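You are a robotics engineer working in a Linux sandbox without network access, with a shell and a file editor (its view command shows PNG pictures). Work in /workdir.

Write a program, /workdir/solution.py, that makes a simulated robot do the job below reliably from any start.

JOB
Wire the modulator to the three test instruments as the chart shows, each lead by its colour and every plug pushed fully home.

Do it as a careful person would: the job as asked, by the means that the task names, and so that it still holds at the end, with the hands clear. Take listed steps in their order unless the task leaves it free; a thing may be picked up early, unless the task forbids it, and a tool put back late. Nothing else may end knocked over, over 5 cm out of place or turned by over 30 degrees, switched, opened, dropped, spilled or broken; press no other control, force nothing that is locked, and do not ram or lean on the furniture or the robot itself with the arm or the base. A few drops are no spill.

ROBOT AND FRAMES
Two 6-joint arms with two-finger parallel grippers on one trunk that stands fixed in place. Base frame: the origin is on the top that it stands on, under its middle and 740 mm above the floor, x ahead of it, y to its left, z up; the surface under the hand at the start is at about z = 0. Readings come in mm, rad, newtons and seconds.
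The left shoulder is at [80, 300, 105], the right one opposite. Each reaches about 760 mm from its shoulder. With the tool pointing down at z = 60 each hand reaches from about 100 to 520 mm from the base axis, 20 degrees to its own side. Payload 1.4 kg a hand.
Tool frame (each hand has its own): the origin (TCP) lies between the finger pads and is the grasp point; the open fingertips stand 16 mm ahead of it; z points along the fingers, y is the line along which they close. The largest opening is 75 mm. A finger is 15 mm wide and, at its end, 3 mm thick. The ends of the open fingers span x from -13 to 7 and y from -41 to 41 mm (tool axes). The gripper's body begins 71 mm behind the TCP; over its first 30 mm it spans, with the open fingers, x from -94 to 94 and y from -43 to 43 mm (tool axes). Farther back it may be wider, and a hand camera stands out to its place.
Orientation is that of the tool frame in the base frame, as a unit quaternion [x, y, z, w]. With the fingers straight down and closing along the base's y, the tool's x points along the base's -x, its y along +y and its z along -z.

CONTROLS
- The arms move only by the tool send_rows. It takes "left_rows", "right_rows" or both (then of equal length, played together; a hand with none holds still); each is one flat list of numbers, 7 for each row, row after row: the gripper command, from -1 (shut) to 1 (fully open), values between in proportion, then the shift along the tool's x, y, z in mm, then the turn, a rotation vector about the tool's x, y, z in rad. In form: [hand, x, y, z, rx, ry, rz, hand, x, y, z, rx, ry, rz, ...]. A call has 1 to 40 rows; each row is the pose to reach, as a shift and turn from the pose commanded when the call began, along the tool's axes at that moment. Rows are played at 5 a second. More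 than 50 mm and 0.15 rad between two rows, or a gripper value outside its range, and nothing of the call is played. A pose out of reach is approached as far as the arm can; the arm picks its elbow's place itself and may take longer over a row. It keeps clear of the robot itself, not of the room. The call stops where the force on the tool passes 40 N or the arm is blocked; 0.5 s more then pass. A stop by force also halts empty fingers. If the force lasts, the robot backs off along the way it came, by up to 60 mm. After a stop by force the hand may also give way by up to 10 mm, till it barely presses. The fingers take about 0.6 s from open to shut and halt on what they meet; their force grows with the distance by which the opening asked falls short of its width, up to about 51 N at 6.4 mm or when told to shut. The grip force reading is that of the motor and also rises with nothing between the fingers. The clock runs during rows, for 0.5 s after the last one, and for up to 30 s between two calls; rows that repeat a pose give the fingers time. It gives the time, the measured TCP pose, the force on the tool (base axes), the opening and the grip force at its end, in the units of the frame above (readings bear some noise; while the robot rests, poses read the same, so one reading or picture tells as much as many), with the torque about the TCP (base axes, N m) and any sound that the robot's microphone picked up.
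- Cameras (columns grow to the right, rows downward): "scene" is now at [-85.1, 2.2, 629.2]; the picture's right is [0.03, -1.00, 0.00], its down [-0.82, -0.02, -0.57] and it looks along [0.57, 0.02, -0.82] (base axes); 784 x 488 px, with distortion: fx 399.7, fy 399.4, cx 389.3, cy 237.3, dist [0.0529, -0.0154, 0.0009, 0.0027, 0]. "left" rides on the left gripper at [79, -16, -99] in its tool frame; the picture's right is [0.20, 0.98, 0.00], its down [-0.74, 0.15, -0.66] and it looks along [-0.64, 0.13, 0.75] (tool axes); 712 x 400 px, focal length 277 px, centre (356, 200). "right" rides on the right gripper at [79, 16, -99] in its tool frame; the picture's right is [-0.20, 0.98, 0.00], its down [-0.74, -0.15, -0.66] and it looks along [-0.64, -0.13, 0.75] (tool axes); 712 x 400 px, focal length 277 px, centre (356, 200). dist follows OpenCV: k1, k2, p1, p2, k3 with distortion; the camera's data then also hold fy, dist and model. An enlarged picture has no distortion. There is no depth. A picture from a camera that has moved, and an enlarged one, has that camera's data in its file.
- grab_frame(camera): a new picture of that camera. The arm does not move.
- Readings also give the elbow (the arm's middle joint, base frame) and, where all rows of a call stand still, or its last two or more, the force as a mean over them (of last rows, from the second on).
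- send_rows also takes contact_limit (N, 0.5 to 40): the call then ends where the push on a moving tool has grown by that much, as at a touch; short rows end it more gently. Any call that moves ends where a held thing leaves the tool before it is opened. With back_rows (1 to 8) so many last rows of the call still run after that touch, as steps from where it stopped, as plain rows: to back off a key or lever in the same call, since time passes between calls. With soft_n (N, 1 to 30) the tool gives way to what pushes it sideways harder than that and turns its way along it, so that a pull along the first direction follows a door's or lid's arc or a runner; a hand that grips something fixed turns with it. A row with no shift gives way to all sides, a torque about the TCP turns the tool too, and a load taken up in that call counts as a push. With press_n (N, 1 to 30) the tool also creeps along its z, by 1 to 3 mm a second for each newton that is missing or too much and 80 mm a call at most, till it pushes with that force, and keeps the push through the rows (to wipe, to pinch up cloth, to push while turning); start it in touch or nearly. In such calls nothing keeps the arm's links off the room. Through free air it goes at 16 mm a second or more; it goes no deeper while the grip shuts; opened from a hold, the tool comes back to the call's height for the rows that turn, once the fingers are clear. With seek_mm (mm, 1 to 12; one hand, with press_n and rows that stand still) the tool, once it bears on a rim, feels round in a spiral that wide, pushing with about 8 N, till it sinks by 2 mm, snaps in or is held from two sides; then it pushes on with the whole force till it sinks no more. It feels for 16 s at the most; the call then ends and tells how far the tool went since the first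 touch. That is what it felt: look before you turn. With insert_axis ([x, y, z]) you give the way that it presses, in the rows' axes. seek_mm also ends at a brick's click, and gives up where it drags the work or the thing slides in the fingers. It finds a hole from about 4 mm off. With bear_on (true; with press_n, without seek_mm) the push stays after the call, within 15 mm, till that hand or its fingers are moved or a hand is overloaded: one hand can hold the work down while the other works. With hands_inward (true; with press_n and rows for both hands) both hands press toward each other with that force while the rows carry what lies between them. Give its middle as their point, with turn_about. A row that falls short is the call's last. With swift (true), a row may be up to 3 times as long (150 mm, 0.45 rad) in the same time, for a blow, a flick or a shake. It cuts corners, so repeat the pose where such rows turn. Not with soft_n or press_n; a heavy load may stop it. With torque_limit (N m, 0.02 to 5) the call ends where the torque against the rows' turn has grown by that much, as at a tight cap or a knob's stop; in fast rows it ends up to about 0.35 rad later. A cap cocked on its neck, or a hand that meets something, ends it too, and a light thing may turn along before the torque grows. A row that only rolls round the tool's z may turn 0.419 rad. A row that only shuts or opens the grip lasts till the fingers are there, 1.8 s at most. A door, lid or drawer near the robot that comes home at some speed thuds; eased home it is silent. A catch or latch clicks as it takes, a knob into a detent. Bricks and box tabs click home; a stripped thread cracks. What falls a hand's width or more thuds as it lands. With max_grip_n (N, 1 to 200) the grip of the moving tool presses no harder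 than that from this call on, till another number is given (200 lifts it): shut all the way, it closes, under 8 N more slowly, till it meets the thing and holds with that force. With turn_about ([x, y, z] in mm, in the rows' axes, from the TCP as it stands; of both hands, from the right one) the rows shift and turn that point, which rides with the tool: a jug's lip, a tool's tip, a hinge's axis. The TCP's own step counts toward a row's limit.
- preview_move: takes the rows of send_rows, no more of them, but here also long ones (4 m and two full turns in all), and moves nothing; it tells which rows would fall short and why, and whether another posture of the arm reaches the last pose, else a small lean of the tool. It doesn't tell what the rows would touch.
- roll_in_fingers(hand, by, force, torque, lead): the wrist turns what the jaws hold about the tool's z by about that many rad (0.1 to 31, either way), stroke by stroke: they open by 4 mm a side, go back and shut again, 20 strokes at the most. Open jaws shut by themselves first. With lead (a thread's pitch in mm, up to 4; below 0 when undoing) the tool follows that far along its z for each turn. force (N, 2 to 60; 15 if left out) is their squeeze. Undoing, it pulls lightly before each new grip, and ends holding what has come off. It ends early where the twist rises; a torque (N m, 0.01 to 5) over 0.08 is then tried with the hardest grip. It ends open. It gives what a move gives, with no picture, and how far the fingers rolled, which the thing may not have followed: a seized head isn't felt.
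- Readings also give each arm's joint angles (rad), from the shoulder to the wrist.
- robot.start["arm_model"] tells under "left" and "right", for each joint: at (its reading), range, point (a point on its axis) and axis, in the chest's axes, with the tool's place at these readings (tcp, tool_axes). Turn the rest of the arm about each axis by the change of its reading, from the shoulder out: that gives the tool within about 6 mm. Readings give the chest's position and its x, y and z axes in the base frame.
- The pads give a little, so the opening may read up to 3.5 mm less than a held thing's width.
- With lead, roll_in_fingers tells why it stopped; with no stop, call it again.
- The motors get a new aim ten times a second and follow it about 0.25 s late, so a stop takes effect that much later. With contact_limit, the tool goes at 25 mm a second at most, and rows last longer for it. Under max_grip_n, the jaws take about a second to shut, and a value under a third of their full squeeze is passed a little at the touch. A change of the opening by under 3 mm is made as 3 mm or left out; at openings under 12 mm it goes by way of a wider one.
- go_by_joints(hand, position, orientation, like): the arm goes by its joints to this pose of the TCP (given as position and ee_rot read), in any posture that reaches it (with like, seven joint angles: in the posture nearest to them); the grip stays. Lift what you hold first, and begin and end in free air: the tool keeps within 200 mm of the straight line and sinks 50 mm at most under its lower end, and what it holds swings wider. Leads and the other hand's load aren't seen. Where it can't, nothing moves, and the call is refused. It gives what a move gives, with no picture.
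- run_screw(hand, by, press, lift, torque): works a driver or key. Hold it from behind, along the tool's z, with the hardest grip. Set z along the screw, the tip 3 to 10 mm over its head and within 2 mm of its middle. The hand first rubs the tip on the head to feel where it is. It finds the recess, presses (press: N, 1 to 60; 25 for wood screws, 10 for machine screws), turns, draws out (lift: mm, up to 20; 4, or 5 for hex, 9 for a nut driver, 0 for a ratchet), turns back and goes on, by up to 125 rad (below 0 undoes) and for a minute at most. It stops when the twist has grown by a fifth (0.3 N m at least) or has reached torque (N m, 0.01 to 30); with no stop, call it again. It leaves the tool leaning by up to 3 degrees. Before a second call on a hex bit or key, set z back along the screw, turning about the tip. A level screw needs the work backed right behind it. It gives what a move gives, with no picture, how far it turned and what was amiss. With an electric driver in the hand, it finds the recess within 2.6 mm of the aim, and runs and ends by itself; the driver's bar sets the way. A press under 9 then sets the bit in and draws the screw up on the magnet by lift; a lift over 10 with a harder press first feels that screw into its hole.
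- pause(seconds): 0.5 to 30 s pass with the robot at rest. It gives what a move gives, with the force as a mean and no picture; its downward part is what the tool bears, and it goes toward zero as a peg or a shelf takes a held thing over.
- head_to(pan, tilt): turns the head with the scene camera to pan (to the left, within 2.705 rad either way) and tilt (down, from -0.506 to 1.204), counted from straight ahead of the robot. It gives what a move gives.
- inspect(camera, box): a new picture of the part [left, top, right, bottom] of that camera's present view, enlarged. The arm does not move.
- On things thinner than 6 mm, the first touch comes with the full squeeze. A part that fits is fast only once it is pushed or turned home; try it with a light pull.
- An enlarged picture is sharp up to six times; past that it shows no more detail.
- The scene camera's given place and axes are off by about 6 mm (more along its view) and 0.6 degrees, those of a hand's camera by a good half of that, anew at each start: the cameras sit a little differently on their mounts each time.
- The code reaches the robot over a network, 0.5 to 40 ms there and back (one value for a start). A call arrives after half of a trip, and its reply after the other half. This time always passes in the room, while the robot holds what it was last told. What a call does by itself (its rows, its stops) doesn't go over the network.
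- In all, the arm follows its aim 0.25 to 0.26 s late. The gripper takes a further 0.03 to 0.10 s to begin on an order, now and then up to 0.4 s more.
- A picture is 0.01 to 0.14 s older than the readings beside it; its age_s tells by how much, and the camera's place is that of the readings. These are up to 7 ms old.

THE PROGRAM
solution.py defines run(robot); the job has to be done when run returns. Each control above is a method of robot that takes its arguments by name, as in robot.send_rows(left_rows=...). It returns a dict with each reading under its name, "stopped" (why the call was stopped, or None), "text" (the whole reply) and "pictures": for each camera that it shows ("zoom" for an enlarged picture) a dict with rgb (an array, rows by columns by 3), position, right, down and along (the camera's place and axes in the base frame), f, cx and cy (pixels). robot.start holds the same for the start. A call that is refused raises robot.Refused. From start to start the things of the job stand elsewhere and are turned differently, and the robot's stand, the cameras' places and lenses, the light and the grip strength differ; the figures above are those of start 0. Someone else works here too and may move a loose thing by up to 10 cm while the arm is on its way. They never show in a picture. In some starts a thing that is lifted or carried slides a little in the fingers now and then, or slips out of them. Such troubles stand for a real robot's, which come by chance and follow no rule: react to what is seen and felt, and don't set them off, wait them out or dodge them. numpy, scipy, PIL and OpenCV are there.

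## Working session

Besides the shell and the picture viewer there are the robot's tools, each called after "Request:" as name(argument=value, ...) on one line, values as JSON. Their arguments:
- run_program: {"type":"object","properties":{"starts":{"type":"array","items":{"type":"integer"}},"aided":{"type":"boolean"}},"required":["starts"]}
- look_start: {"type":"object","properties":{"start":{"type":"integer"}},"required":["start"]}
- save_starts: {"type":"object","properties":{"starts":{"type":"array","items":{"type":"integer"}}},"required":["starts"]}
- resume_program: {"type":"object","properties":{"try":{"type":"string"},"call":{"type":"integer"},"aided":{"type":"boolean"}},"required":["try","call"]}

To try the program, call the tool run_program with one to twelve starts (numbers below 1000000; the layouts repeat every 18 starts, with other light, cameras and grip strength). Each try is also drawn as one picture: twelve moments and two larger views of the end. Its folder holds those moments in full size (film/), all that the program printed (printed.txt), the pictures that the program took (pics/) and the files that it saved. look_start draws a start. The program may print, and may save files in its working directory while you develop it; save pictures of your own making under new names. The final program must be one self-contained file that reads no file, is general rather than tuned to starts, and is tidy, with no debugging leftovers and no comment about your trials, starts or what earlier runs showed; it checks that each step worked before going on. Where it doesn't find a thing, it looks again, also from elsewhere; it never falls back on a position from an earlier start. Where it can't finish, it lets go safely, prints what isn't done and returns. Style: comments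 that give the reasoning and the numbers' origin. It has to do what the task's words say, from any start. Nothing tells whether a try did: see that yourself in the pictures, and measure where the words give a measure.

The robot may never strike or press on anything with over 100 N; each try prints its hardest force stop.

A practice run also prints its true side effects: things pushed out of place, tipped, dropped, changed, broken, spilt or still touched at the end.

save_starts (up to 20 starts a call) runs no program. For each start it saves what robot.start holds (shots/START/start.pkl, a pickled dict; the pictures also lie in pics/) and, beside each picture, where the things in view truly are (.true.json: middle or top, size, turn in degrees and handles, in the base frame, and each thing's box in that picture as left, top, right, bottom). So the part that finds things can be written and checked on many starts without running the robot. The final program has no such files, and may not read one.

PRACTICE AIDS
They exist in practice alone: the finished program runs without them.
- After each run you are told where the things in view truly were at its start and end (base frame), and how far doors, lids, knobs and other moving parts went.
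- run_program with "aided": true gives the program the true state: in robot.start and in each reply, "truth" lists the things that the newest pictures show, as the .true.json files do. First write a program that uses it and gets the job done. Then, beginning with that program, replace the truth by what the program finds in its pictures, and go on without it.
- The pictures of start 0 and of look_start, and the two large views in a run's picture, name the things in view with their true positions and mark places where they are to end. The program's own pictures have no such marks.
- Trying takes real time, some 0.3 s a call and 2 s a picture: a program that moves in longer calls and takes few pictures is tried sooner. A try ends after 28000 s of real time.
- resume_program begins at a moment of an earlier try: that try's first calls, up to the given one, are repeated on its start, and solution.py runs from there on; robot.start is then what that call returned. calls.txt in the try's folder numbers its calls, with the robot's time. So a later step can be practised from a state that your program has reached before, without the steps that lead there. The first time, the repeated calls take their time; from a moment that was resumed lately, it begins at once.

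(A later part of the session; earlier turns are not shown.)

```bash
cd /workdir && cat src/f_job.py | sed -n 1,400p
```

```text
# ---------------------------------------------------------------- the job

def grasp_pose(lean, flip, x, z):
    """The tool in a plug's frame, with the fingertips' middle at x and their lowest corner at z."""
    return flat_pose(x, 0, z + FINGER_REAR * np.sin(lean), flip) @ pose(R=leaning(lean)) @ pose((0, 0, -FINGER_END))


def plug_box(k):
    """What a plug in socket k takes up, with its stiff sleeve: near, far, right, left, height."""
    return -45, 0, SOCKET_Y[k] - 8, SOCKET_Y[k] + 8, SOCKET_Z + 8


# For plugging in. The fingers are broad plates: upright they would meet the cases' top edges before
# the plug is home, and leaning much more the hand's camera would meet the mat.
GRASP = grasp_pose(np.radians(40), 0, -19.7, -6.6)
# For laying a plug elsewhere. The tips stay 3 to 5 mm up, above most of a cord that lies beside it.
SHIFTING_GRASPS = [grasp_pose(lean, flip, x, z) for x, z in ((-14, -4), (-9, -2), (-19, -2))
                   for lean in (0.25, 0, 0.6) for flip in (0, np.pi)]
# For pulling a plug out by its cord, which is then treated like a plug's body lying at the same place.
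CORD_GRASPS = [grasp_pose(lean, flip, -BODY_LENGTH / 2, -BODY_HALF) for lean in (0.15, 0.5) for flip in (0, np.pi)]
HOVER = 55.0            # the highest place from which the hand's camera still sees the plug
# The held plug is measured here (socket frame): nose down, so that bare mat lies behind its outline.
CHECKPOINT = pose((-70, 0, -8), turn((0, 0.55, 0)))
# From there it rises and comes to the socket from above, so as to pass over a neighbour's cord and not push it ahead.
APPROACH = [shifted(CHECKPOINT, (4, 0, 20)), pose((-40, 0, 10), turn((0, 0.1, 0))), pose((-34, 0, 0))]
RELEASE_OPENING = 26.0  # lets go of the 14 mm body and stays clear of the next plug, 42 mm away
MIN_SLACK = 0.1         # rad: covers the joints' zero errors and sag
MIN_CLEARANCE = 4.0     # what the head's pictures may be off by, against the instruments
CLEAR = 0.45            # open plugs score over 0.6 in a survey, other things under 0.4
HOME = 0.8              # by how much a plug that is fully home may seem to stand out
CAUGHT = 2.0            # a plug has about 1.5 mm of play behind its catch; off it, it stands out by 2.6 or more
MAX_MOVES = 40

Plug = namedtuple("Plug", "colour pose clarity")
# To a socket or to a spot; the thing taken may be a piece of cord, and the aim may be to draw another plug along.
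Move = namedtuple("Move", "plug hand grasp socket spot by_cord draws", defaults=(None, None, False, False))
# A loose plug and its lead's other loose one (each None if not seen), its traced cord, and the length missing between them.
End = namedtuple("End", "colour plug partner cord unseen")
# Without a move to a socket, the end is to be laid or drawn elsewhere.
Option = namedtuple("Option", "end move draws lifts", defaults=(None, False, False))


class Job:
    def __init__(self, robot):
        self.robot, self.readings = robot, dict(robot.start)
        self.hands = left, right = [Hand(robot, name, self.readings) for name in ("left", "right")]
        left.other, right.other = right, left
        self.scene = None       # the scene camera's whole picture
        self.row = None
        self.wiring = None      # colour: its two sockets
        self.serves = {}        # socket: the hands that can push a plug into it
        self.plugged = {}       # socket: colour
        self.proud = {}         # socket: by how much its plug stands out
        self.made = []          # all moves so far
        self.failures = []      # the moves that came to nothing
        self.seen_close = []    # the plugs' poses as the hands' cameras found them

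    # ------------------------------------------------------------ getting one's bearings

    def socket(self, k):
        return self.row @ pose((0, SOCKET_Y[k], SOCKET_Z))

    def park(self, hand):
        """High and drawn back, where the arm hides least of the mat."""
        T = flat_pose(290, hand.side * 360, 370, hand.side * 0.28) @ pose(R=leaning(1.1))
        try:
            hand.travel(T, step=45)
        except Setback as setback:
            print(f"Parking the {hand.name} hand: {setback}")
            hand.swing_to(T)

    def turn_head(self, pan, tilt):
        self.readings.update(self.robot.head_to(pan=pan, tilt=tilt))
        self.scene = View(self.robot.grab_frame(camera="scene")["pictures"]["scene"])

    def enlarge(self, points):
        """A scene picture of these points of the row frame."""
        box = self.scene.box_round(self.scene.project(apply(self.row, points)))
        return View(self.robot.inspect(camera="scene", box=box)["pictures"]["zoom"])

    def sight(self, hand):
        """Find the tool's true pose from the instruments' fronts in its camera."""
        view = hand.look()
        found = track_row(view, inv(view.T) @ self.row, apply(inv(self.row), hand.tool()[:3, 3]))
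        if found is not None:
            hand.sighted(self.row @ inv(found) @ inv(hand.mount))
        return found is not None

    def calibrate(self, hand):
        """The camera's place from the fingertips against the mat, then the joints' errors from the row."""
        for y in (190, 130, 70):
            attempt(hand.travel, flat_pose(min(self.row[0, 3] - 125, 300), hand.side * y, 130, -hand.side * 0.3) @ pose(R=leaning(0.1)))
            mount, share = fit_mount(hand.look(apply(hand.tool(), (5, 0, 8)), 32), hand.mount, FULL_OPENING)
            if share > 0.45:
                hand.mount = mount
                break
        for y, yaw in ((170, 0), (60, -0.3), (-40, 0.4), (120, 0.2), (0, 0)):
            T = self.row @ flat_pose(-100, hand.side * y, 80, hand.side * yaw) @ pose(R=leaning(0.6))
            if len(hand.sightings) < 3 and hand.slack(T) > MIN_SLACK and hand.reaches(T):
                attempt(hand.go, T)
                self.sight(hand)
        if not hand.sightings:
            raise Setback(f"the {hand.name} camera does not find the instruments")

    def prepare(self):
        for hand in self.hands:
            self.park(hand)
        for pan, tilt in ((0, 0.95), (0.2, 0.85), (-0.2, 0.85), (0, 0.75)):
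            self.turn_head(pan, tilt)
            self.row = locate_row(self.scene)
            if self.row is not None:
                self.wiring = read_chart(self.enlarge(chart_plane(*grid((-260, 260), (80, 240)).T)), self.row)
            if self.wiring:
                break
        else:
            raise Setback("the instruments and their chart are not to be seen")
        for hand in self.hands:
            self.calibrate(hand)
            self.park(hand)
        for k in sum(self.wiring.values(), ()):
            self.serves[k] = [hand for hand in self.hands if self.can_serve(hand, k)]

    def surveys(self):
        """Looks at the mat: from the head, also at its edges if a plug is missing, and at last with the hands."""
        def survey(views, looking=None):
            return Survey(self.row, views, sum((hand.spheres(hand is not looking) for hand in self.hands), [(np.zeros(3), 65)]))

        (near, right), (far, left) = AREA
        views = [self.enlarge(grid((90 - self.row[0, 3], far), sides, (0,))) for sides in ((-470, -30), (-50, 390))]
        seen = survey(views)
        if any(sum(clarity > CLEAR for clarity, _ in seen.plugs(colour)) < len(self.open_sockets(colour)) for colour in COLOURS):
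            self.turn_head(0, 1.15)
            seen = survey([self.enlarge(grid((near, far), (y - 240, y + 240), (0,))) for y in (right + 240, left - 240)] + views)
            self.turn_head(0, 0.95)
        yield seen
        for hand in self.hands:
            # From over the middle, towards the foot of the other arm.
            T = flat_pose(240, hand.side * 30, 170, -hand.side * 1.9) @ pose(R=leaning(0))
            if hand.reaches(T):
                attempt(hand.travel, T)
                seen = survey([hand.look()], hand)
                self.park(hand)
                yield seen

    def check_seats(self):
        """A cord that was tugged may have drawn its plug out again, wholly or in part."""
        out = {k: standing_out(self.enlarge([(-10, SOCKET_Y[k], SOCKET_Z)]), self.row, k) for k in self.plugged}
        self.plugged = {k: colour for k, colour in self.plugged.items() if out[k] is not None}
        self.proud = {k: out[k] for k in self.plugged if out[k] > HOME}

    # ------------------------------------------------------------ planning

    def clearance(self, T, opening=30.0, load=np.zeros((0, 3)), boxes=None):
        """How far the hand at T, and these points that it carries, keep off what stands on the bench."""
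        if boxes is None:
            boxes = [(0, CASE_DEPTH, right, left, top) for left, right, top in CASES] + BESIDE + [plug_box(k) for k in self.plugged]
        x0, x1, y0, y1, top = np.array(boxes).T
        x, y, z = apply(inv(self.row) @ T, np.r_[hand_points(opening), load]).T[..., None]
        return np.max([x0 - x, x - x1, y0 - y, y - y1, z - top], 0).min()

    def ease(self, hand, G):
        """How well a hand can come down to a grasp G: the joints' slack, or -1."""
        return hand.slack(G, shifted(G, (0, 0, HOVER))) if self.clearance(G) > MIN_CLEARANCE else -1.0

    def comes_down(self, hand, *grasps):
        """Whether the way there is free, and the robot's own body leaves room for grasps that may turn out 8 mm off."""
        above, shifts = shifted(grasps[0], (0, 0, HOVER)), grid((-8, 8), (-8, 8), (0,))
        return (min(map(self.clearance, hand.route(hand.tool(), above)[:-1])) > 2 * MIN_CLEARANCE
                and hand.reaches(above, *(shifted(G, d) for G in grasps for d in shifts)))

    def can_serve(self, hand, k):
        S, chain = self.socket(k), hand.chain
        poses = [S @ P @ GRASP for P in (CHECKPOINT, *APPROACH, pose((-45, 0, 0)), np.eye(4))]
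        postures = [chain.solve(T) for T in poses]
        if postures[-1] is not None:
            postures.append(chain.wound_up(postures[-1], MAX_PUSH * S[:3, 0], S[:3, 3]))
        return min(map(chain.slack, postures)) > MIN_SLACK and hand.reaches(*poses)

    def open_sockets(self, colour):
        return [k for k in self.wiring[colour] if k not in self.plugged]

    def failed(self, plug, by_cord=False):
        """The moves that came to nothing with this plug where it lies now."""
        return [move for move in self.failures
                if move.plug.colour == plug.colour and move.by_cord == by_cord and gap(move.plug.pose @ MIDDLE, plug.pose @ MIDDLE)[0] < 25]

    def draws_made(self, colour):
        return sum(move.draws and move.plug.colour == colour for move in self.made)

    def idle_moves(self, colour):
        """How often this lead has been shifted since one of its plugs was last taken to a socket."""
        moves = [move for move in self.made[::-1] if move.plug.colour == colour]
        return next((count for count, move in enumerate(moves) if move.socket is not None), len(moves))

    def refined(self, P):
        """A plug that has been seen from close by, and still lies there, is known better from that."""
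        return next((Q for Q in self.seen_close[::-1] if gap(P @ MIDDLE, Q @ MIDDLE)[0] < 10 and gap(P, Q)[1] < 0.15), P)

    def loose_plugs(self, survey):
        plugs = []
        for colour in COLOURS:
            found = [Plug(colour, self.refined(P), clarity) for clarity, P in survey.plugs(colour)]
            found = [plug for plug in found if len(self.failed(plug)) < (5 if plug.clarity > CLEAR else 1)]
            plugs += found[:len(self.open_sockets(colour))]
        return plugs

    def loose_end(self, survey, colour, plug, partner):
        """The cord may run out of sight, so it is traced from both ends."""
        other, _ = self.other_end(colour, partner)
        forth, back = (np.zeros(0) if P is None else survey.trace(colour, P) for P in (plug and plug.pose, other))
        cord, unseen = (forth, 0) if len(forth) >= len(back) else (back[::-1], CORD_LENGTH - STEP * len(back))
        return End(colour, plug, partner, cord, unseen)

    def own_socket(self, end):
        """The ends keep their sides, so that the lead is not twisted."""
        P, partner = end.plug.pose, end.partner
        lies_left = P[1, 3] > partner.pose[1, 3] if partner else np.sin(heading(P)) > 0
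        return self.open_sockets(end.colour)[0 if lies_left else -1]

    def slack(self, end):
        """How much nearer to the lead's other loose end this one comes when it is plugged in."""
        if len(self.open_sockets(end.colour)) == 1 or not (end.partner or len(end.cord) > 20):
            return 0.0
        far = self.flat(end.partner.pose)[0] if end.partner else end.cord[-1]
        return abs(self.flat(end.plug.pose)[0] - far) - abs(1j * SOCKET_Y[self.own_socket(end)] - far)

    def direct_moves(self, end):
        """The ways to take a plug from where it lies to a socket, each with its merit."""
        plug, failed = end.plug, self.failed(end.plug)
        if sum(move.socket is not None for move in failed) >= 2:
            return
        for hand in self.hands:
            ease = self.ease(hand, plug.pose @ GRASP)
            reach = np.linalg.norm(plug.pose[:2, 3] - hand.chain.points[0, :2])     # the nearer hand is the more exact
            for k in self.open_sockets(end.colour):
                if ease > MIN_SLACK and hand in self.serves[k]:
                    merit = min(ease, 0.4) - reach / 1500 - 0.5 * sum(move.hand is hand for move in failed)
                    yield merit - 0.9 * (k != self.own_socket(end)), Move(plug, hand, GRASP, socket=k)

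    def flat(self, T):
        """Place and heading in the row frame, each as x + iy."""
        T = inv(self.row) @ T
        return complex(*T[:2, 3]), np.exp(1j * heading(T))

    def lying(self, place, way):
        return self.row @ flat_pose(place.real, place.imag, BODY_HALF, np.angle(way)) @ inv(MIDDLE)

    def other_end(self, colour, partner):
        """The pose of a lead's other plug, or None, and whether it is plugged in."""
        fixed = [self.socket(k) for k in self.wiring[colour] if k in self.plugged]
        return fixed[0] if fixed else partner and partner.pose, bool(fixed)

    def spots(self, survey, end):
        """Bare places from which the plug could go straight to a socket, those that ask least of the cord first."""
        plug, sockets = end.plug, self.open_sockets(end.colour)
        x, y, yaw = grid(range(-290, -60, 20), range(-275, 276, 25), np.radians(range(-162, 163, 18))).T
        places, ways, (place, way) = x + 1j * y, np.exp(1j * yaw), self.flat(plug.pose @ MIDDLE)
        # The cord is springy: a plug best stays where it is laid if it is swung round the lead's other end.
        other, fixed = self.other_end(end.colour, end.partner)
        anchor = place - CORD_LENGTH * way if other is None else self.flat(other @ pose((-45, 0, 0)))[0]
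        chords, chord = places - anchor, place - anchor
        room = survey.at(survey.room, on_mat(places[:, None] + ways[:, None] * (-16, 0, 19), BODY_HALF)).min(1)
        costs = (np.abs(places - place) / 130 + 1.5 * np.abs(np.angle(ways * chord / (way * chords + 1e-9)))
                 + np.maximum(0, abs(chord) - np.abs(chords)) / 100 + np.maximum(0, 28 - room) / 5)
        allowed = (np.abs(places - place) > 35) & (x + self.row[0, 3] > 150)
        if fixed:
            allowed &= np.abs(chords) < max(CORD_LENGTH - 50, abs(chord))
        # The cord may still turn the plug when it is let go; where it has done so before, more is allowed for.
        used = np.array([self.flat(move.spot @ MIDDLE)[0] for move in self.made if move.spot is not None and move.plug.colour == plug.colour])
        turns = np.array([0, -0.3, 0.3]) * (2 if any(np.abs(used - place) < 25) else 1)
        costs += 0.5 * (np.abs(places[:, None] - used) < 30).sum(1)
        for i in np.flatnonzero(allowed)[np.argsort(costs[allowed])][:1500]:
            spot = self.lying(places[i], ways[i])
            grasps = [about_middle(spot, angles=(0, 0, turned)) @ GRASP for turned in turns]
            if any(all(self.ease(hand, G) > 2 * MIN_SLACK for G in grasps) and self.comes_down(hand, *grasps)
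                   for hand in self.hands if any(hand in self.serves[k] for k in sockets)):
                yield spot

    def holds(self, survey, plug, by_cord=False):
        """The hands and grasps that could take a plug or a piece of cord just to move it, the best first."""
        sure, doubtful = [], []
        for grasp, hand in product(CORD_GRASPS if by_cord else SHIFTING_GRASPS, self.hands):
            G = plug.pose @ grasp
            ease = self.ease(hand, G)
            if ease > MIN_SLACK / 2 and self.comes_down(hand, G):
                again = sum(move.hand is hand and gap(move.grasp, grasp)[1] < 0.1 for move in self.failed(plug, by_cord))
                crowding = survey.crowding(plug.colour, plug.pose, apply(grasp, (0, 0, FINGER_END))[0])
                merit = min(ease, 0.3) + min(self.clearance(G), 12) / 40 - 0.2 * again - crowding
                (doubtful if again or ease < MIN_SLACK else sure).append((round(merit, 1), hand, grasp))
        return [hold[1:] for hold in sorted(sure or doubtful, key=lambda hold: -hold[0])]

    def transfer(self, survey, plug, spots, by_cord=False):
        """The move to the first of these spots that one of the holds allows, or None."""
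        holds = self.holds(survey, plug, by_cord)
        for spot in islice(spots, 25 if holds else 0):
            for hand, grasp in holds:
                if self.ease(hand, spot @ grasp) > MIN_SLACK:
                    # The wrist must not take the long way round, which would wind the cord on the fingers.
                    route = hand.route(plug.pose @ grasp, spot @ grasp, 0)
                    swing = np.ptp(np.unwrap([heading(T @ inv(grasp)) for T in route]))
                    if swing < 3.3 and self.comes_down(hand, spot @ grasp):
                        return Move(plug, hand, grasp, spot=spot, by_cord=by_cord)
        return None

    def precedes(self, colour, other):
        """Whether a lead is still to be plugged in, and wholly to the left of the other."""
        return bool(self.open_sockets(colour)) and max(self.wiring[colour]) < min(self.wiring[other])

    def border(self, colour):
        """The row's y beyond which the loops of the leads that precede this one will lie."""
        left = [max(self.wiring[other]) for other in COLOURS if self.precedes(other, colour)]
        return SOCKET_Y[max(left)] - 60 if left else np.inf

    def remoteness(self, colour, places):
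        """How far these places lie outside the part of the mat from which a plug is easily taken to its socket."""
        trunk, *arms = (self.flat(pose(p))[0] for p in [np.zeros(3)] + [hand.chain.points[0] for hand in self.hands])
        right = np.clip(SOCKET_Y[max(self.wiring[colour])] - 310, -430, -230)
        beyond = [places.real + 90, places.imag - 230, right - places.imag, 0.3 * (trunk.real + 210 - places.real)]
        return np.maximum(0, beyond + [160 - np.abs(places - trunk)] + [210 - np.abs(places - arm) for arm in arms]).sum(0)

    def pinned(self, survey, end):
        """How much of this cord has to come out from under other leads before its plug is carried off, or 0."""
        colour, _, _, cord, unseen = end
        goal, length = complex(-110, SOCKET_Y[self.open_sockets(colour)].mean()), 0
        for other, along in survey.lying_over(colour, cord).items():
            # Carried back over that lead, the plug hooks it. That may pull it out, unless there is cord to spare.
            hooks = survey.at(survey.shares[other], on_mat(np.linspace(cord[0], goal, 300), BODY_HALF)).max() > 0.5
            place, fixed = cord[max(0, int(along[0] / STEP))], -45 + 1j * SOCKET_Y[[k for k in self.wiring[other] if k in self.plugged]]
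            # A lead with a loose end would only be dragged along; it matters just where it lies on the plug itself.
            on_plug = unseen + along[0] < (20 if len(fixed) == 2 else -10)
            if on_plug or hooks and any(np.abs(goal - fixed) > np.abs(place - fixed) + unseen + along[0] - 40):
                length = max(length, along[-1], STEP)
        return length

    def handles(self, survey, end, pinned):
        """Where a lead can be taken to draw its plug out: index along the cord, the piece, and whether that is cord."""
        colour, _, partner, cord, unseen = end
        if partner:
            yield len(cord) + 5, partner, False
        # From a socket the cord hangs in the air for some 130 mm.
        last = (CORD_LENGTH - unseen - 130) / STEP if len(self.open_sockets(colour)) == 1 else np.inf
        for i in range(int(pinned / STEP) + (7 if pinned else 2), int(min(len(cord) - 2, last)), 3):
            piece = Plug(colour, self.lying(cord[i], cord[i - 2] - cord[i + 2]), 1.0)
            if survey.crowding(colour, piece.pose, -BODY_LENGTH / 2) < 0.03:
                yield i, piece, True

    def tangling(self, survey, colour, shape, laid):
        """How badly a stretch of cord would lie with other leads, for each way in which it may be laid."""
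        upper, harm = survey.lying_over(colour, shape), np.zeros(laid.shape[1])
        for other, near in survey.near.items():
            if other in upper:
                # Swung across a lead that lies over it, it would be twisted with that lead.
                held = shape[max(0, int(upper[other][0] / STEP) - 12)]
                harm += 2 * survey.at(near, on_mat(np.linspace(held, laid[0], 80), BODY_HALF)).max(0)
            if self.precedes(other, colour):
                harm += survey.at(near, on_mat(laid, BODY_HALF)).max(0)
        return harm

    def pull(self, survey, end):
        """A move that draws a plug into the open, by its cord or by the lead's other plug; or None."""
        colour, _, partner, cord, unseen = end
        if len(cord) < 5 or self.draws_made(colour) >= 10:
            return None
        pinned, (other, fixed) = self.pinned(survey, end), self.other_end(colour, partner)
        start = cord[0] + (cord[0] - cord[2]) / (2 * STEP) * (unseen + 26)      # the plug's middle
        goals = grid(range(-290, -40, 20), range(-460, 361, 20)) @ (1, 1j)
        before_fronts = (goals.real > -60) & (goals.imag > CASES[-1][1] - 40)
        goals = goals[(goals.real + self.row[0, 3] > 180) & ~before_fronts & (survey.at(survey.open, on_mat(goals, BODY_HALF)) > 25)]
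        # Other leads' plugs stand out in this, and their cords count half.
        clutter, choices = blur(survey.others(colour), 7), []
        for i, piece, by_cord in self.handles(survey, end, pinned):
            place, way = self.flat(piece.pose @ MIDDLE)
            # Links of 50 mm stand for the cord's stiffness.
            chains = towed(np.r_[place, cord[:max(0, i - 5):10][::-1], start], goals)
            ends, links, travel = chains[:, -1], np.exp(1j * np.angle(chains[:, 1] - goals)), np.abs(goals - place)
            ways = links if by_cord else 0.3 - links      # a plug is turned a little towards the fronts
            shape = np.r_[np.linspace(place, cord[:i][-1], 5), cord[:i][::-1], np.linspace(cord[0], start, 5)]
            laid = relaid(shape, goals, ends)
            # Some 300 mm of cord is lifted and laid down again. What is behind the fingers is pushed ahead or folded up.
            behind = by_cord * (CORD_LENGTH - unseen - STEP * i + 26)
            lifted = np.r_[np.linspace(goals - links * min(behind, 100), goals, 20), laid[:60]]
            costs = (self.remoteness(colour, ends) + 1.5 * np.maximum(0, ends.imag - self.border(colour))
                     + np.maximum(0, (pinned + 70 if pinned else 30) - np.abs(ends - start))
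                     + 60 * survey.at(clutter, on_mat(ends, BODY_HALF)) + 80 * survey.at(clutter, on_mat(lifted, BODY_HALF)).max(0)
                     + 3 * np.maximum(0, 30 - survey.at(survey.open, on_mat(lifted[0], BODY_HALF)))
                     + 0.15 * travel + 15 * np.abs(np.angle(ways / way)) + 0.3 * np.minimum(travel, behind)
                     + 20 * by_cord + 40 * len(self.failed(piece, by_cord)))
            if fixed:
                costs[np.abs(goals - self.flat(other @ pose((-45, 0, 0)))[0]) > CORD_LENGTH - unseen - STEP * i - 20] = np.inf
            harm = 70 * self.tangling(survey, colour, shape, laid)
            order = [k for k in np.argsort(costs + harm)[:25] if costs[k] < np.inf and abs(ends[k] - start) > 25]
            if order:
                choices.append((costs[order].min(), piece, [self.lying(goals[k], ways[k]) for k in order], by_cord))
        moves = (self.transfer(survey, *choice[1:]) for choice in sorted(choices, key=lambda choice: choice[0]))
        return next((move._replace(draws=True) for move in moves if move), None)

    def hooked(self, survey, end, ends):
        """The ends of later leads that this lead's last plug would hook on its way back, and how far each is from the crossing."""
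```

```bash
cd /workdir && sed -n 400,724p src/f_job.py; cat src/z_run.py src/x_dev.py
```

```text
        """The ends of later leads that this lead's last plug would hook on its way back, and how far each is from the crossing."""
        for other, along in survey.lying_over(end.colour, end.cord).items():
            if len(self.open_sockets(end.colour)) == 1 and self.precedes(end.colour, other) and self.idle_moves(other) < 3:
                crossing = end.cord[max(0, int(along[0] / STEP))]
                # A shadow can pass for black cord, so the other lead has to be traced to there.
                yield from ((above, abs(above.cord[0] - crossing)) for above in ends
                            if above.colour == other and any(np.abs(above.cord - crossing) < 45))

    def lift_off(self, survey, end):
        """A move that swings a loose lead by this plug, round its other one, off the leads that precede it; or None."""
        colour, plug, partner, cord, _ = end
        if not (plug and partner and len(cord) > 50):
            return None
        (place, way), pivot = self.flat(plug.pose @ MIDDLE), self.flat(partner.pose @ MIDDLE)[0]
        swings = np.exp(1j * np.radians(np.r_[-30:-3, 4:31]))
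        goals = pivot + (place - pivot) * swings
        shape = np.r_[np.linspace(place, cord[0], 5), cord, np.linspace(cord[-1], pivot, 5)]
        harm = self.tangling(survey, colour, shape, relaid(shape, goals, pivot))
        body = on_mat(goals[:, None] + way * swings[:, None] * (-30, -15, 0, 19), BODY_HALF)
        crowding = survey.at(blur(survey.others(colour), 9), body).max(1)
        costs = 0.3 * np.abs(goals - place) + self.remoteness(colour, goals) + 200 * harm + 150 * crowding
        free = (harm < 0.3) & (goals.real < -45) & (goals.real + self.row[0, 3] > 160) & (survey.at(survey.open, body).min(1) > 20)
        return self.transfer(survey, plug, (self.lying(goals[k], way * swings[k]) for k in np.argsort(costs) if free[k]))

    def ranked_ends(self, survey):
        """The loose ends, each with how soon it is due.

        The leads lie side by side across the mat, and a finished one hangs over them in a loop that reaches 215 mm
        from the fronts. So those for the right are first towed out of the way, and the sockets are then filled from
        left to right: no plug has to be fetched from under a loop, or carried back over one.
        """
        plugs, ends, ranks = self.loose_plugs(survey), [], []
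        for colour in COLOURS:
            sockets = self.open_sockets(colour)
            pair = ([plug for plug in plugs if plug.colour == colour] + [None, None])[:2]
            for plug, partner in (pair, pair[::-1])[:len(sockets)]:
                ends.append(self.loose_end(survey, colour, plug, partner))
                ranks.append(-6.0 * (self.border(colour) < np.inf) - 3.0 * (len(sockets) == 1) + SOCKET_Y[sockets[0]] / 300)
                if plug and len(sockets) == 2:
                    # Plugs near the fronts go first, before a cord from a socket comes to lie on them,
                    # and so does the end that leaves less slack, which would bulge out over other leads.
                    ranks[-1] += self.flat(plug.pose)[0].real / 200 - max(0, self.slack(ends[-1])) / 150
        for i, (end, rank) in enumerate(zip(ends, list(ranks))):
            for other, along in survey.lying_over(end.colour, end.cord).items():
                # A loose lead on this one would be hooked, so it goes first; close to the plug, it takes this one's turn.
                upper = [(abs(self.flat(above.plug.pose)[0] - end.cord[0]), k) for k, above in enumerate(ends)
                         if above.colour == other and above.plug and any(np.abs(above.cord - end.cord[0]) < 60)]
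                close = bool(upper) and len(self.open_sockets(other)) == 2 and end.unseen + along[0] < 50
                ranks[i] -= 0.8 * bool(self.open_sockets(other)) + close
                if close:
                    ranks[min(upper)[1]] = max(ranks[min(upper)[1]], rank)
        return list(zip(ranks, ends))

    def options(self, survey):
        """Each thing that could be done next, with its merit."""
        ranked = self.ranked_ends(survey)
        # The loose plugs to which a plug in each open socket would bar the way.
        bars = {k: [end for _, end in ranked if end.plug and self.clearance(end.plug.pose @ GRASP, boxes=[plug_box(k)]) < 10]
                for k in self.serves if k not in self.plugged}
        for merit, end in ranked:
            colour, plug, _, cord, _ = end
            idle = 0.4 * self.idle_moves(colour)
            if len(cord) > 4:
                in_the_way = cord[0].imag > cord[-1].imag and any((cord.imag > self.border(colour) + 15) & (cord.real > -235))
                if in_the_way and self.draws_made(colour) < 2:
                    yield 12 + merit, Option(end, draws=True)
                elif self.pinned(survey, end):
                    yield merit - idle, Option(end, draws=True)
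                    merit -= 1.0
            for above, distance in self.hooked(survey, end, [other for _, other in ranked]):
                yield 4 - distance / 1000, Option(above, lifts=True)
            if plug is None:
                yield merit - 1.5 - idle, Option(end, draws=True)
                continue
            merit -= 3 * max(0, 0.7 - plug.clarity) + 0.7 * len(self.failed(plug))
            crowded = 10 * max(0, survey.crowding(colour, plug.pose, apply(GRASP, (0, 0, FINGER_END))[0]) - 0.06)
            early = [k for k, barred in bars.items() if any(other is not end for other in barred)]
            direct = list(self.direct_moves(end))
            for more, move in direct:
                yield merit + more - crowded - 4.0 * (move.socket in early), Option(end, move)
            # A plug whose socket has to wait is shifted only if it is in the way itself.
            waits = any(move.socket in early for _, move in direct) and not any(other is end for barred in bars.values() for other in barred)
            yield merit - 1.4 - idle - 4.0 * waits, Option(end)

    def best_move(self, survey):
        for _, (end, move, draws, lifts) in sorted(self.options(survey), key=lambda option: -option[0]):
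            if lifts:
                move = self.lift_off(survey, end)
            elif move is None:
                move = not draws and self.transfer(survey, end.plug, self.spots(survey, end)) or self.pull(survey, end)
            elif not self.comes_down(move.hand, end.plug.pose @ GRASP):
                continue
            elif self.slack(end) > 0 and not (end.partner and self.holds(survey, end.partner)):
                # The other end would stay out of reach, and is more easily drawn out while this one is still loose.
                move = self.pull(survey, self.loose_end(survey, end.colour, end.partner, end.plug)) or move
            if move:
                return move
        return None

    # ------------------------------------------------------------ picking up and putting down

    def find_plug(self, hand, colour, P, near):
        """The plug's pose from the hand's camera, looked for round P, and more widely if it is not there."""
        for radius, reach, span, enough in ((22, 70, 0.05, 0.55), (30, 90, 0.3, 0.38)) if near else ((34, 80, 0.3, 0.5), (55, 140, 0.7, 0.45)):
            view = hand.look((P @ MIDDLE)[:3, 3], radius)
            C = inv(view.T) @ P
            if span < 0.1:
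                guesses = [about_middle(C, (x, 0, 0), (0, pitch, yaw)) for x, pitch, yaw in grid((-5, 0, 5), *[(-span, 0, span)] * 2)]
            else:
                # A twisted cord may keep the body rolled on one of its edges.
                C = inv(view.T) @ laid_flat(P)
                guesses = [about_middle(C, angles=(roll, pitch, yaw)) for yaw in np.linspace(-span, span, 9 if span < 0.5 else 15)
                           for roll, pitch in ((0, -0.15), (0, 0), (0, 0.15), (-0.4, 0), (0.4, 0), (np.pi / 4, 0))]
            for found, share in fit_plug(view, guesses, C, (0.3, 0.1, 0.3, 10, 10, 4), reach):
                same = near and gap(found @ MIDDLE, C @ MIDDLE)[0] < 9
                if share > enough and abs((view.T @ found @ MIDDLE)[2, 3] - BODY_HALF) < 15 and (same or has_colour(view, found, colour)):
                    return view.T @ found
        raise Setback("the plug is not where it was seen")

    def is_held(self, move):
        """The pads give: the 14 mm body reads about 12.8, or 14.3 over its edges, and the 5 mm cord 1.5 to 3."""
        least, most = (0.8, 7) if move.by_cord else (11.5, 15.5)
        return not move.hand.opening and least < move.hand.reading("grip_width") < most

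    def straddle_cord(self, move):
        hand, G = move.hand, move.plug.pose @ move.grasp
        hand.opening = 36.0     # for the errors of the head's picture and of the arm together
        hand.travel(shifted(G, (0, 0, 30)))
        hand.nudge(shifted(G, (0, 0, 8)))
        hand.touch_down(G)
        return move.plug.pose

    def straddle_plug(self, move):
        """Set the fingers round the plug; returns where it lies."""
        (colour, P, _), hand, grasp = move[:3]
        hand.opening = 30.0
        hand.travel(shifted(P @ grasp, (0, 0, HOVER)))
        P = self.find_plug(hand, colour, P, near=False)
        if self.clearance(laid_flat(P) @ grasp, 23) < 1:
            self.seen_close.append(laid_flat(P))
            raise Setback("there is no room for the fingers")
        hand.nudge(shifted(laid_flat(P) @ grasp, (0, 0, 15)))
        P = laid_flat(self.find_plug(hand, colour, P, near=True))
        # A narrow opening, so that a cord beside the plug stays outside the fingers.
        hand.opening = 23.0
        hand.nudge(shifted(P @ grasp, (0, 0, 5)))
        hand.nudge(P @ grasp)
        return P

    def pick(self, move):
        P = self.straddle_cord(move) if move.by_cord else self.straddle_plug(move)
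        move.hand.grip(0.0)
        if not self.is_held(move):
            move.hand.grip(RELEASE_OPENING)
            raise Setback("the fingers did not close on it alone")
        return P

    def draw_back(self, move):
        """A cord across the plug's nose would be carried off on the pin; 35 mm back, pin and nose are out from under it."""
        hand, back = move.hand, move.plug.pose[:3, :3] @ (-35, 0, 10)
        T = shifted(hand.tool(), back)
        if not move.by_cord and self.ease(hand, T) > MIN_SLACK and hand.reaches(T):
            hand.follow([shifted(hand.command, back)], step=15)

    def carry(self, move, goal):
        """As low as the way allows, so as not to strain the cord."""
        hand, load = move.hand, apply(inv(move.grasp), grid((-40, 0, PIN_LENGTH[move.plug.colour]), (0,), (-9, 7)))
        for height in (50 if move.by_cord else 70, 100, TRAVEL_HEIGHT + 10):
            if all(self.clearance(T, 14, load) > MIN_CLEARANCE for T in hand.route(hand.tool(), goal, height)):
                break
        # A plug that is drawn along may snag; 18 N is more than the joints' friction shows.
        hand.limits = {"contact_limit": 18} if move.draws else {}
        try:
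            hand.travel(goal, height, step=22)
        finally:
            hand.limits = {}
        if not self.is_held(move):
            raise Setback("it has slipped")

    def put_down(self, move, P):
        self.carry(move, shifted(P @ move.grasp, (0, 0, 12)))
        move.hand.nudge(shifted(P @ move.grasp, (0, 0, 4 if move.by_cord else 1)))
        move.hand.grip(RELEASE_OPENING)

    # ------------------------------------------------------------ plugging in

    def measure_held(self, hand):
        """The plug's pose in the tool frame, or None. The fingers fix its y and its yaw."""
        view = hand.look((hand.tool() @ inv(GRASP) @ MIDDLE)[:3, 3], 18)
        C, image = inv(GRASP @ hand.mount), against_mat(view)
        guesses = [about_middle(C, (x, 0, z), (roll, pitch, 0))
                   for x, z, roll, pitch in grid(range(-8, 9, 4), (-4, 0, 4), (0, np.pi / 4), np.linspace(-0.3, 0.3, 9))]
        for found, share in fit_plug(view, guesses, C, (0.5, 0.1, 0.005, 3, 0.1, 3), 35, lambda C: held_outline(C, hand.mount)):
            # A crease of the body or the gap between the fingers can pass for the outline. Only the true top
            # edge has the mat's hue above it and another below; the cases mirror that hue, but are much darker.
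            D, outline = inv(C) @ found, held_outline(found, hand.mount)
            _, y, z = (outline[0] @ D[:3, :3].T).T
            uv, inward = edge_frame(view, found, outline)
            above, below = (pixels_at(image, (uv + d * inward)[(z > 5) & (np.abs(y) < 5)]) for d in (-8, 12))
            edge = (np.ptp(above, axis=1) < 0.06) & (above[:, 1] > -0.8) & (np.ptp(below, axis=1) > 0.09)
            if share > 0.35 and edge.sum() > len(edge) / 2:
                # The pin is round, so only where it points counts.
                return inv(GRASP) @ pose(D[:3, 3], turn((0, -np.arcsin(D[2, 0]), 0)))
        return None

    def plug_in(self, move):
        hand, S = move.hand, self.socket(move.socket)
        held = inv(GRASP)
        self.carry(move, S @ CHECKPOINT @ GRASP)
        # A second and a third try aim a little off, in case the pin is not quite where it is measured.
        for retry, aside in enumerate((0, 0.9, -0.9)):
            # A cord on the mat behind the plug spoils the picture; then it is taken from elsewhere.
            for step, (x, y) in enumerate(((0, 0), (-12, 12), (-12, -12))):
                if retry or step:
                    hand.go(S @ pose((x, y, 0)) @ CHECKPOINT @ GRASP, step=20)
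                measured = self.measure_held(hand)
                if measured is not None:
                    held = measured
                    break
            if not self.is_held(move) or self.clearance(S @ inv(held), 14) < 1 or gap(GRASP @ held, np.eye(4))[1] > 0.33:
                raise Setback("the plug sits badly in the fingers")
            insertion = Insertion(hand, S @ pose((0, 0, aside)), held, PIN_LENGTH[move.plug.colour], self.sight)
            hand.go(*(S @ P @ inv(held) for P in APPROACH), insertion.aim(-16), step=20)
            insertion.enter()
            if insertion.drive_home():
                return self.leave_plugged(move)
        raise Setback("the plug does not go in")

    def leave_plugged(self, move):
        self.plugged[move.socket] = move.plug.colour
        move.hand.grip(RELEASE_OPENING)
        move.hand.follow([move.hand.command @ pose((0, 0, -45))], step=15)

    def take_in_socket(self, move):
        hand, G = move.hand, move.plug.pose @ GRASP
        hand.opening = RELEASE_OPENING
        hand.travel(G @ pose((0, 0, -45)))
        for back in (45, 20, 6, 0):
            self.sight(hand)
            hand.nudge(G @ pose((0, 0, -back)))
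        hand.grip(0.0)
        if not self.is_held(move):
            hand.grip(RELEASE_OPENING)
            raise Setback("the fingers did not close on it alone")

    def press_again(self, move):
        """Push home a plug that its cord has drawn a little way out."""
        self.take_in_socket(move)
        hand = move.hand
        Insertion(hand, self.socket(move.socket), inv(hand.tool()) @ move.plug.pose, PIN_LENGTH[move.plug.colour], self.sight).seat()
        self.leave_plugged(move)

    # ------------------------------------------------------------ the whole

    def withdraw(self, move, lay):
        """After a setback: back away from the fronts, and lay a held plug down where it was taken."""
        hand = move.hand
        try:
            ahead = apply(inv(self.row), hand.tool()[:3, 3])[0] + 75
            if lay is not None and ahead > 0:
                hand.follow([shifted(hand.command, -ahead * self.row[:3, 0])], step=10)
            if lay is not None and self.is_held(move):
                self.put_down(move, lay)
        except Setback as setback:
            print(f"While withdrawing: {setback}")
        if not hand.opening:
            hand.grip(RELEASE_OPENING)

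    def make(self, move):
        lay = None
        self.made.append(move)
        try:
            if move.socket in self.plugged:
                self.press_again(move)
            else:
                lay = self.pick(move)
                self.draw_back(move)
                if move.socket is None:
                    self.put_down(move, move.spot)
                else:
                    self.plug_in(move)
        except Setback as setback:
            print(f"The {move.plug.colour} {'cord' if move.by_cord else 'plug'}: {setback}")
            self.failures.append(move)
            self.withdraw(move, lay)
        self.park(move.hand)

    def next_move(self):
        """The loose plugs come first, since their cords may still tug at those that are in."""
        self.check_seats()
        if len(self.plugged) < len(self.serves):
            for move in filter(None, map(self.best_move, self.surveys())):
                return move
            if self.failures:
                # Nothing else is left, and what has failed before may work now.
                self.failures.clear()
                return self.next_move()
        for k, out in self.proud.items():
            plug = Plug(self.plugged[k], self.socket(k) @ pose((-out, 0, 0)), 1.0)
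            if sum(gap(move.plug.pose, plug.pose)[0] < 10 for move in self.made) < (3 if out > CAUGHT else 1):
                return Move(plug, max(self.serves[k], key=lambda hand: hand.side * plug.pose[1, 3]), GRASP, socket=k)
        return None

    def work(self):
        self.prepare()
        for move in islice(iter(self.next_move, None), MAX_MOVES):
            self.make(move)

    def let_go(self):
        """Open both hands and take them out of the way, as far as that can be done."""
        for hand in self.hands:
            try:
                hand.grip(max(hand.opening, RELEASE_OPENING))
                self.park(hand)
            except Setback as setback:
                print(f"The {hand.name} hand stays where it is: {setback}")

    def report(self):
        if not self.wiring:
            print("Not done: no lead is plugged in.")
        for colour in self.wiring or ():
            missing = [k + 1 for k in self.open_sockets(colour)]
            print(f"Not done: no {colour} plug in socket {missing}, counted from the left." if missing else f"The {colour} lead is in.")
        for k, out in self.proud.items():
            print(f"{'Not done' if out > CAUGHT else 'In doubt'}: the plug in socket {k + 1} seems to stand out by {out:.1f} mm.")


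def run(robot):
    job = Job(robot)
    try:
        job.work()
    except (Setback, robot.Refused) as trouble:
        print(f"Stopping: {trouble}")
        job.let_go()
    job.report()

def wrap(owner,name,after=None,before=None):
    get=(lambda:owner[name]) if isinstance(owner,dict) else (lambda:getattr(owner,name))
    f=get()
    def g(*a,**k):
        if before: before(*a,**k)
        r=f(*a,**k)
        if after: after(r,*a,**k)
        return r
    if isinstance(owner,dict): owner[name]=g
    else: setattr(owner,name,g)
import time
D={}
def keep(tag,view,**kw):
    LOG.append(dict(tag=tag,png=cv2.imencode('.png',view.rgb.astype(np.uint8))[1],f=view.f,centre=view.centre,T=view.T,dist=view.dist,n=D['robot'].n,**kw))
def tell(h,tag=''):
    extra=[l[:90] for l in h.readings['text'].split('\n') if not l.startswith(('left_','right_','chest','head','t:','left joints','right joints','stops so'))]
    I=D.get('ins')
    print('    ',tag,show(inv(I.S)@h.tool()@I.tip) if I else show(h.tool()),'F',h.reading('contact_force'),'#',D['robot'].n,*extra)
def a_fit(r,view,guesses,prior,sigma,reach,outline_at=None):
    keep('held' if outline_at else 'find',view,C=r[0][0],fits=r,prior=prior,share=r[0][1],name=D.get('colour'),mount=D['hand'].mount)
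    print('  ','held' if outline_at else 'find',show(inv(prior)@r[0][0]),round(r[0][1],2),'#',D['robot'].n)
wrap(globals(),'fit_plug',a_fit)
wrap(globals(),'fit_mount',lambda r,v,m,w:(print('mount',r[0][:3,3],round(r[1],2)),keep('mount',v,mount=m)))
wrap(globals(),'read_chart',lambda r,v,row:(print('chart',r,show(row)),keep('chart',v,row=row)))
def b_make(s,move):
    D.update(hand=move.hand,colour=move.plug.colour,ins=None)
    print('== move'+'CORD'*move.by_cord+'TOW'*(move.draws and not move.by_cord),move.plug.colour,round(move.plug.clarity,2),move.hand.name,show(move.plug.pose@MIDDLE),'->',move.socket if move.spot is None else show(move.spot@MIDDLE)+' grasp '+show(move.grasp),'#',D['robot'].n,'t',s.readings['t'])
    if len(s.failures)>=D['cap']: raise Setback('dev cap')
wrap(Job,'make',before=b_make)
wrap(Job,'pick',lambda r,s,move:print('   picked',show(inv(move.plug.pose@MIDDLE)@r@MIDDLE),move.hand.reading('grip_width'),move.hand.reading('contact_force')))
wrap(Job,'measure_held',lambda r,s,hand:print('   measured',*((show(GRASP@r),True) if r is not None else ('NONE',))))
wrap(Insertion,'drive_home',lambda r,s:(tell(s.hand,f'INSERTED {r}'),D.update(ins=None)))
wrap(Insertion,'__init__',lambda r,s,*a:D.update(ins=s))
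wrap(Job,'sight',lambda r,s,hand:tell(hand,'sight' if r else 'SIGHT FAILED'))
wrap(Job,'prepare',lambda r,s:print('serves',{k:''.join(h.name[0] for h in v) for k,v in s.serves.items()},[np.r_[np.degrees(h.offsets[:6]),h.offsets[6:]] for h in s.hands],'t',s.readings['t']))
wrap(Insertion,'push',lambda r,s,*a:tell(s.hand,f'pushed {r}'))
wrap(Insertion,'comes_away',lambda r,s:tell(s.hand,f'comes away {r}'))
wrap(Hand,'wind_up',before=lambda h,*a:tell(h,'push') if D.get('ins') else None)
wrap(Hand,'touch_down',lambda r,h,T:tell(h,'touched'))
wrap(Hand,'grip',before=lambda h,o,*a:tell(h,'open') if o>0 else None)
def a_survey(r,s,row,views,spheres):
    for v in views: keep('tile',v,row=row,spheres=spheres,group=D['robot'].n,plugged=dict(D['job'].plugged),q=[h.joints() for h in D['job'].hands])
wrap(Survey,'__init__',a_survey)
wrap(Job,'loose_plugs',lambda r,s,sv:print('loose',*[f"{p.colour[0]}{(p.pose@MIDDLE)[:2,3].round()}/{np.degrees(heading(p.pose)):.0f}/{p.clarity:.2f}" for p in r],'#',D['robot'].n))
wrap(Job,'best_move',lambda r,s,sv:print('  cpu',round(time.process_time()-D['t0'],1),'#',D['robot'].n),lambda s,sv:D.update(t0=time.process_time()))
def a_seat(r,view,row,k):
    D.setdefault('seats',[]).append(f"{k}:{r if r is None else round(r,1)}")
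    if r is None or abs(r)>.8 or len(D['job'].plugged)==8: keep('seat',view,row=row,k=k,stage=str(D['job'].readings['t']),out=r)
wrap(globals(),'standing_out',a_seat)
wrap(Job,'check_seats',lambda r,s:print('seats',*D.pop('seats',[])))
def run(robot):
    import sys;out=sys.stdout;sys.stdout=open('out.txt','w',1)
    robot=D['robot']=Proxy(robot);job=D['job']=Job(robot);D['cap']=8
    try:
        try: job.work()
        except (Setback,robot.Refused) as e: print('Stopping',e);job.let_go()
        job.report()
    except Exception:
        import traceback;open('crash.txt','w').write(traceback.format_exc());print('CRASH')
    finally: print('END plugged',job.plugged,'t',job.readings['t']);dump();sys.stdout=out;print(len(job.plugged),len(job.failures))
```

View /workdir/runs/038_start259/film.png

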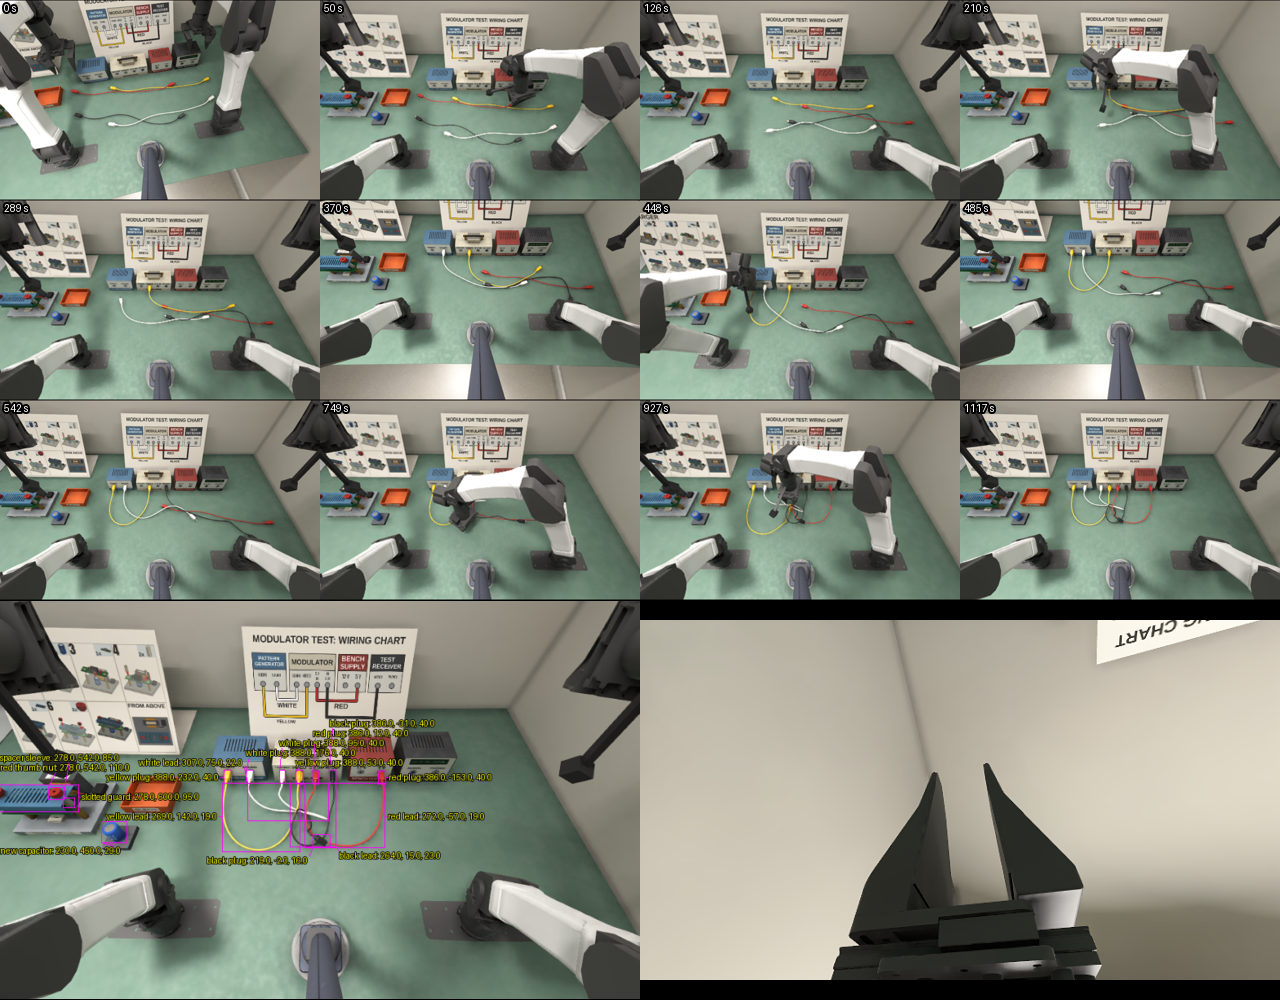

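```bash
cd /workdir && cat t_tv.py; python3 t_tv.py 259:61,106,152,652,674,764,783,825
```

```text
# top views: run:n,n,n ...
exec(open('t_re.py').read())
import pickle
os.makedirs('cache',exist_ok=True)
def state(run,n):
    f=f'cache/{run}_{n}.pkl'
    if not os.path.exists(f):
        for m,job,sv in states(run):
            if m==n:
                s=sv();pickle.dump((job.row,job.plugged,{k:[h.name for h in v] for k,v in job.serves.items()},{k:(v.astype(np.float32) if isinstance(v,np.ndarray) and v.dtype==float and v.size>99 else v) for k,v in s.__dict__.items()}),open(f,'wb'));break
    row,plugged,serves,d=pickle.load(open(f,'rb'));job=parked(run);job.row,job.plugged=row,plugged
    job.serves={k:[h for h in job.hands if h.name in v] for k,v in serves.items()};s=Survey.__new__(Survey);s.__dict__.update(d);return job,s
def cases(args):
    for a in args:
        run,ns=a.split(':');run=os.path.basename(glob.glob(f'runs/{run}' if 'start' in run else f'runs/*start{run}')[-1])
        for n in ns.split(','): yield run,int(n)
if __name__=='__main__':
    ims=[]
    for run,n in cases(sys.argv[1:]):
        job,sv=state(run,n);im=top(sv)[:350,90:];im=np.ascontiguousarray(im);cv2.putText(im,f"{run.split('start')[1]}:{n}",(5,30),0,1,(0,255,255),2);ims.append(im)
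    mont('pics/m.png',ims,3,.58)Traceback (most recent call last):
  File "/workdir/t_tv.py", line 20, in <module>
    job,sv=state(run,n);im=top(sv)[:350,90:];im=np.ascontiguousarray(im);cv2.putText(im,f"{run.split('start')[1]}:{n}",(5,30),0,1,(0,255,255),2);ims.append(im)
           ~~~~~^^^^^^^
  File "/workdir/t_tv.py", line 11, in state
    row,plugged,serves,d=pickle.load(open(f,'rb'));job=parked(run);job.row,job.plugged=row,plugged
                                     ~~~~^^^^^^^^
FileNotFoundError: [Errno 2] No such file or directory: 'cache/038_start259_61.pkl'
```

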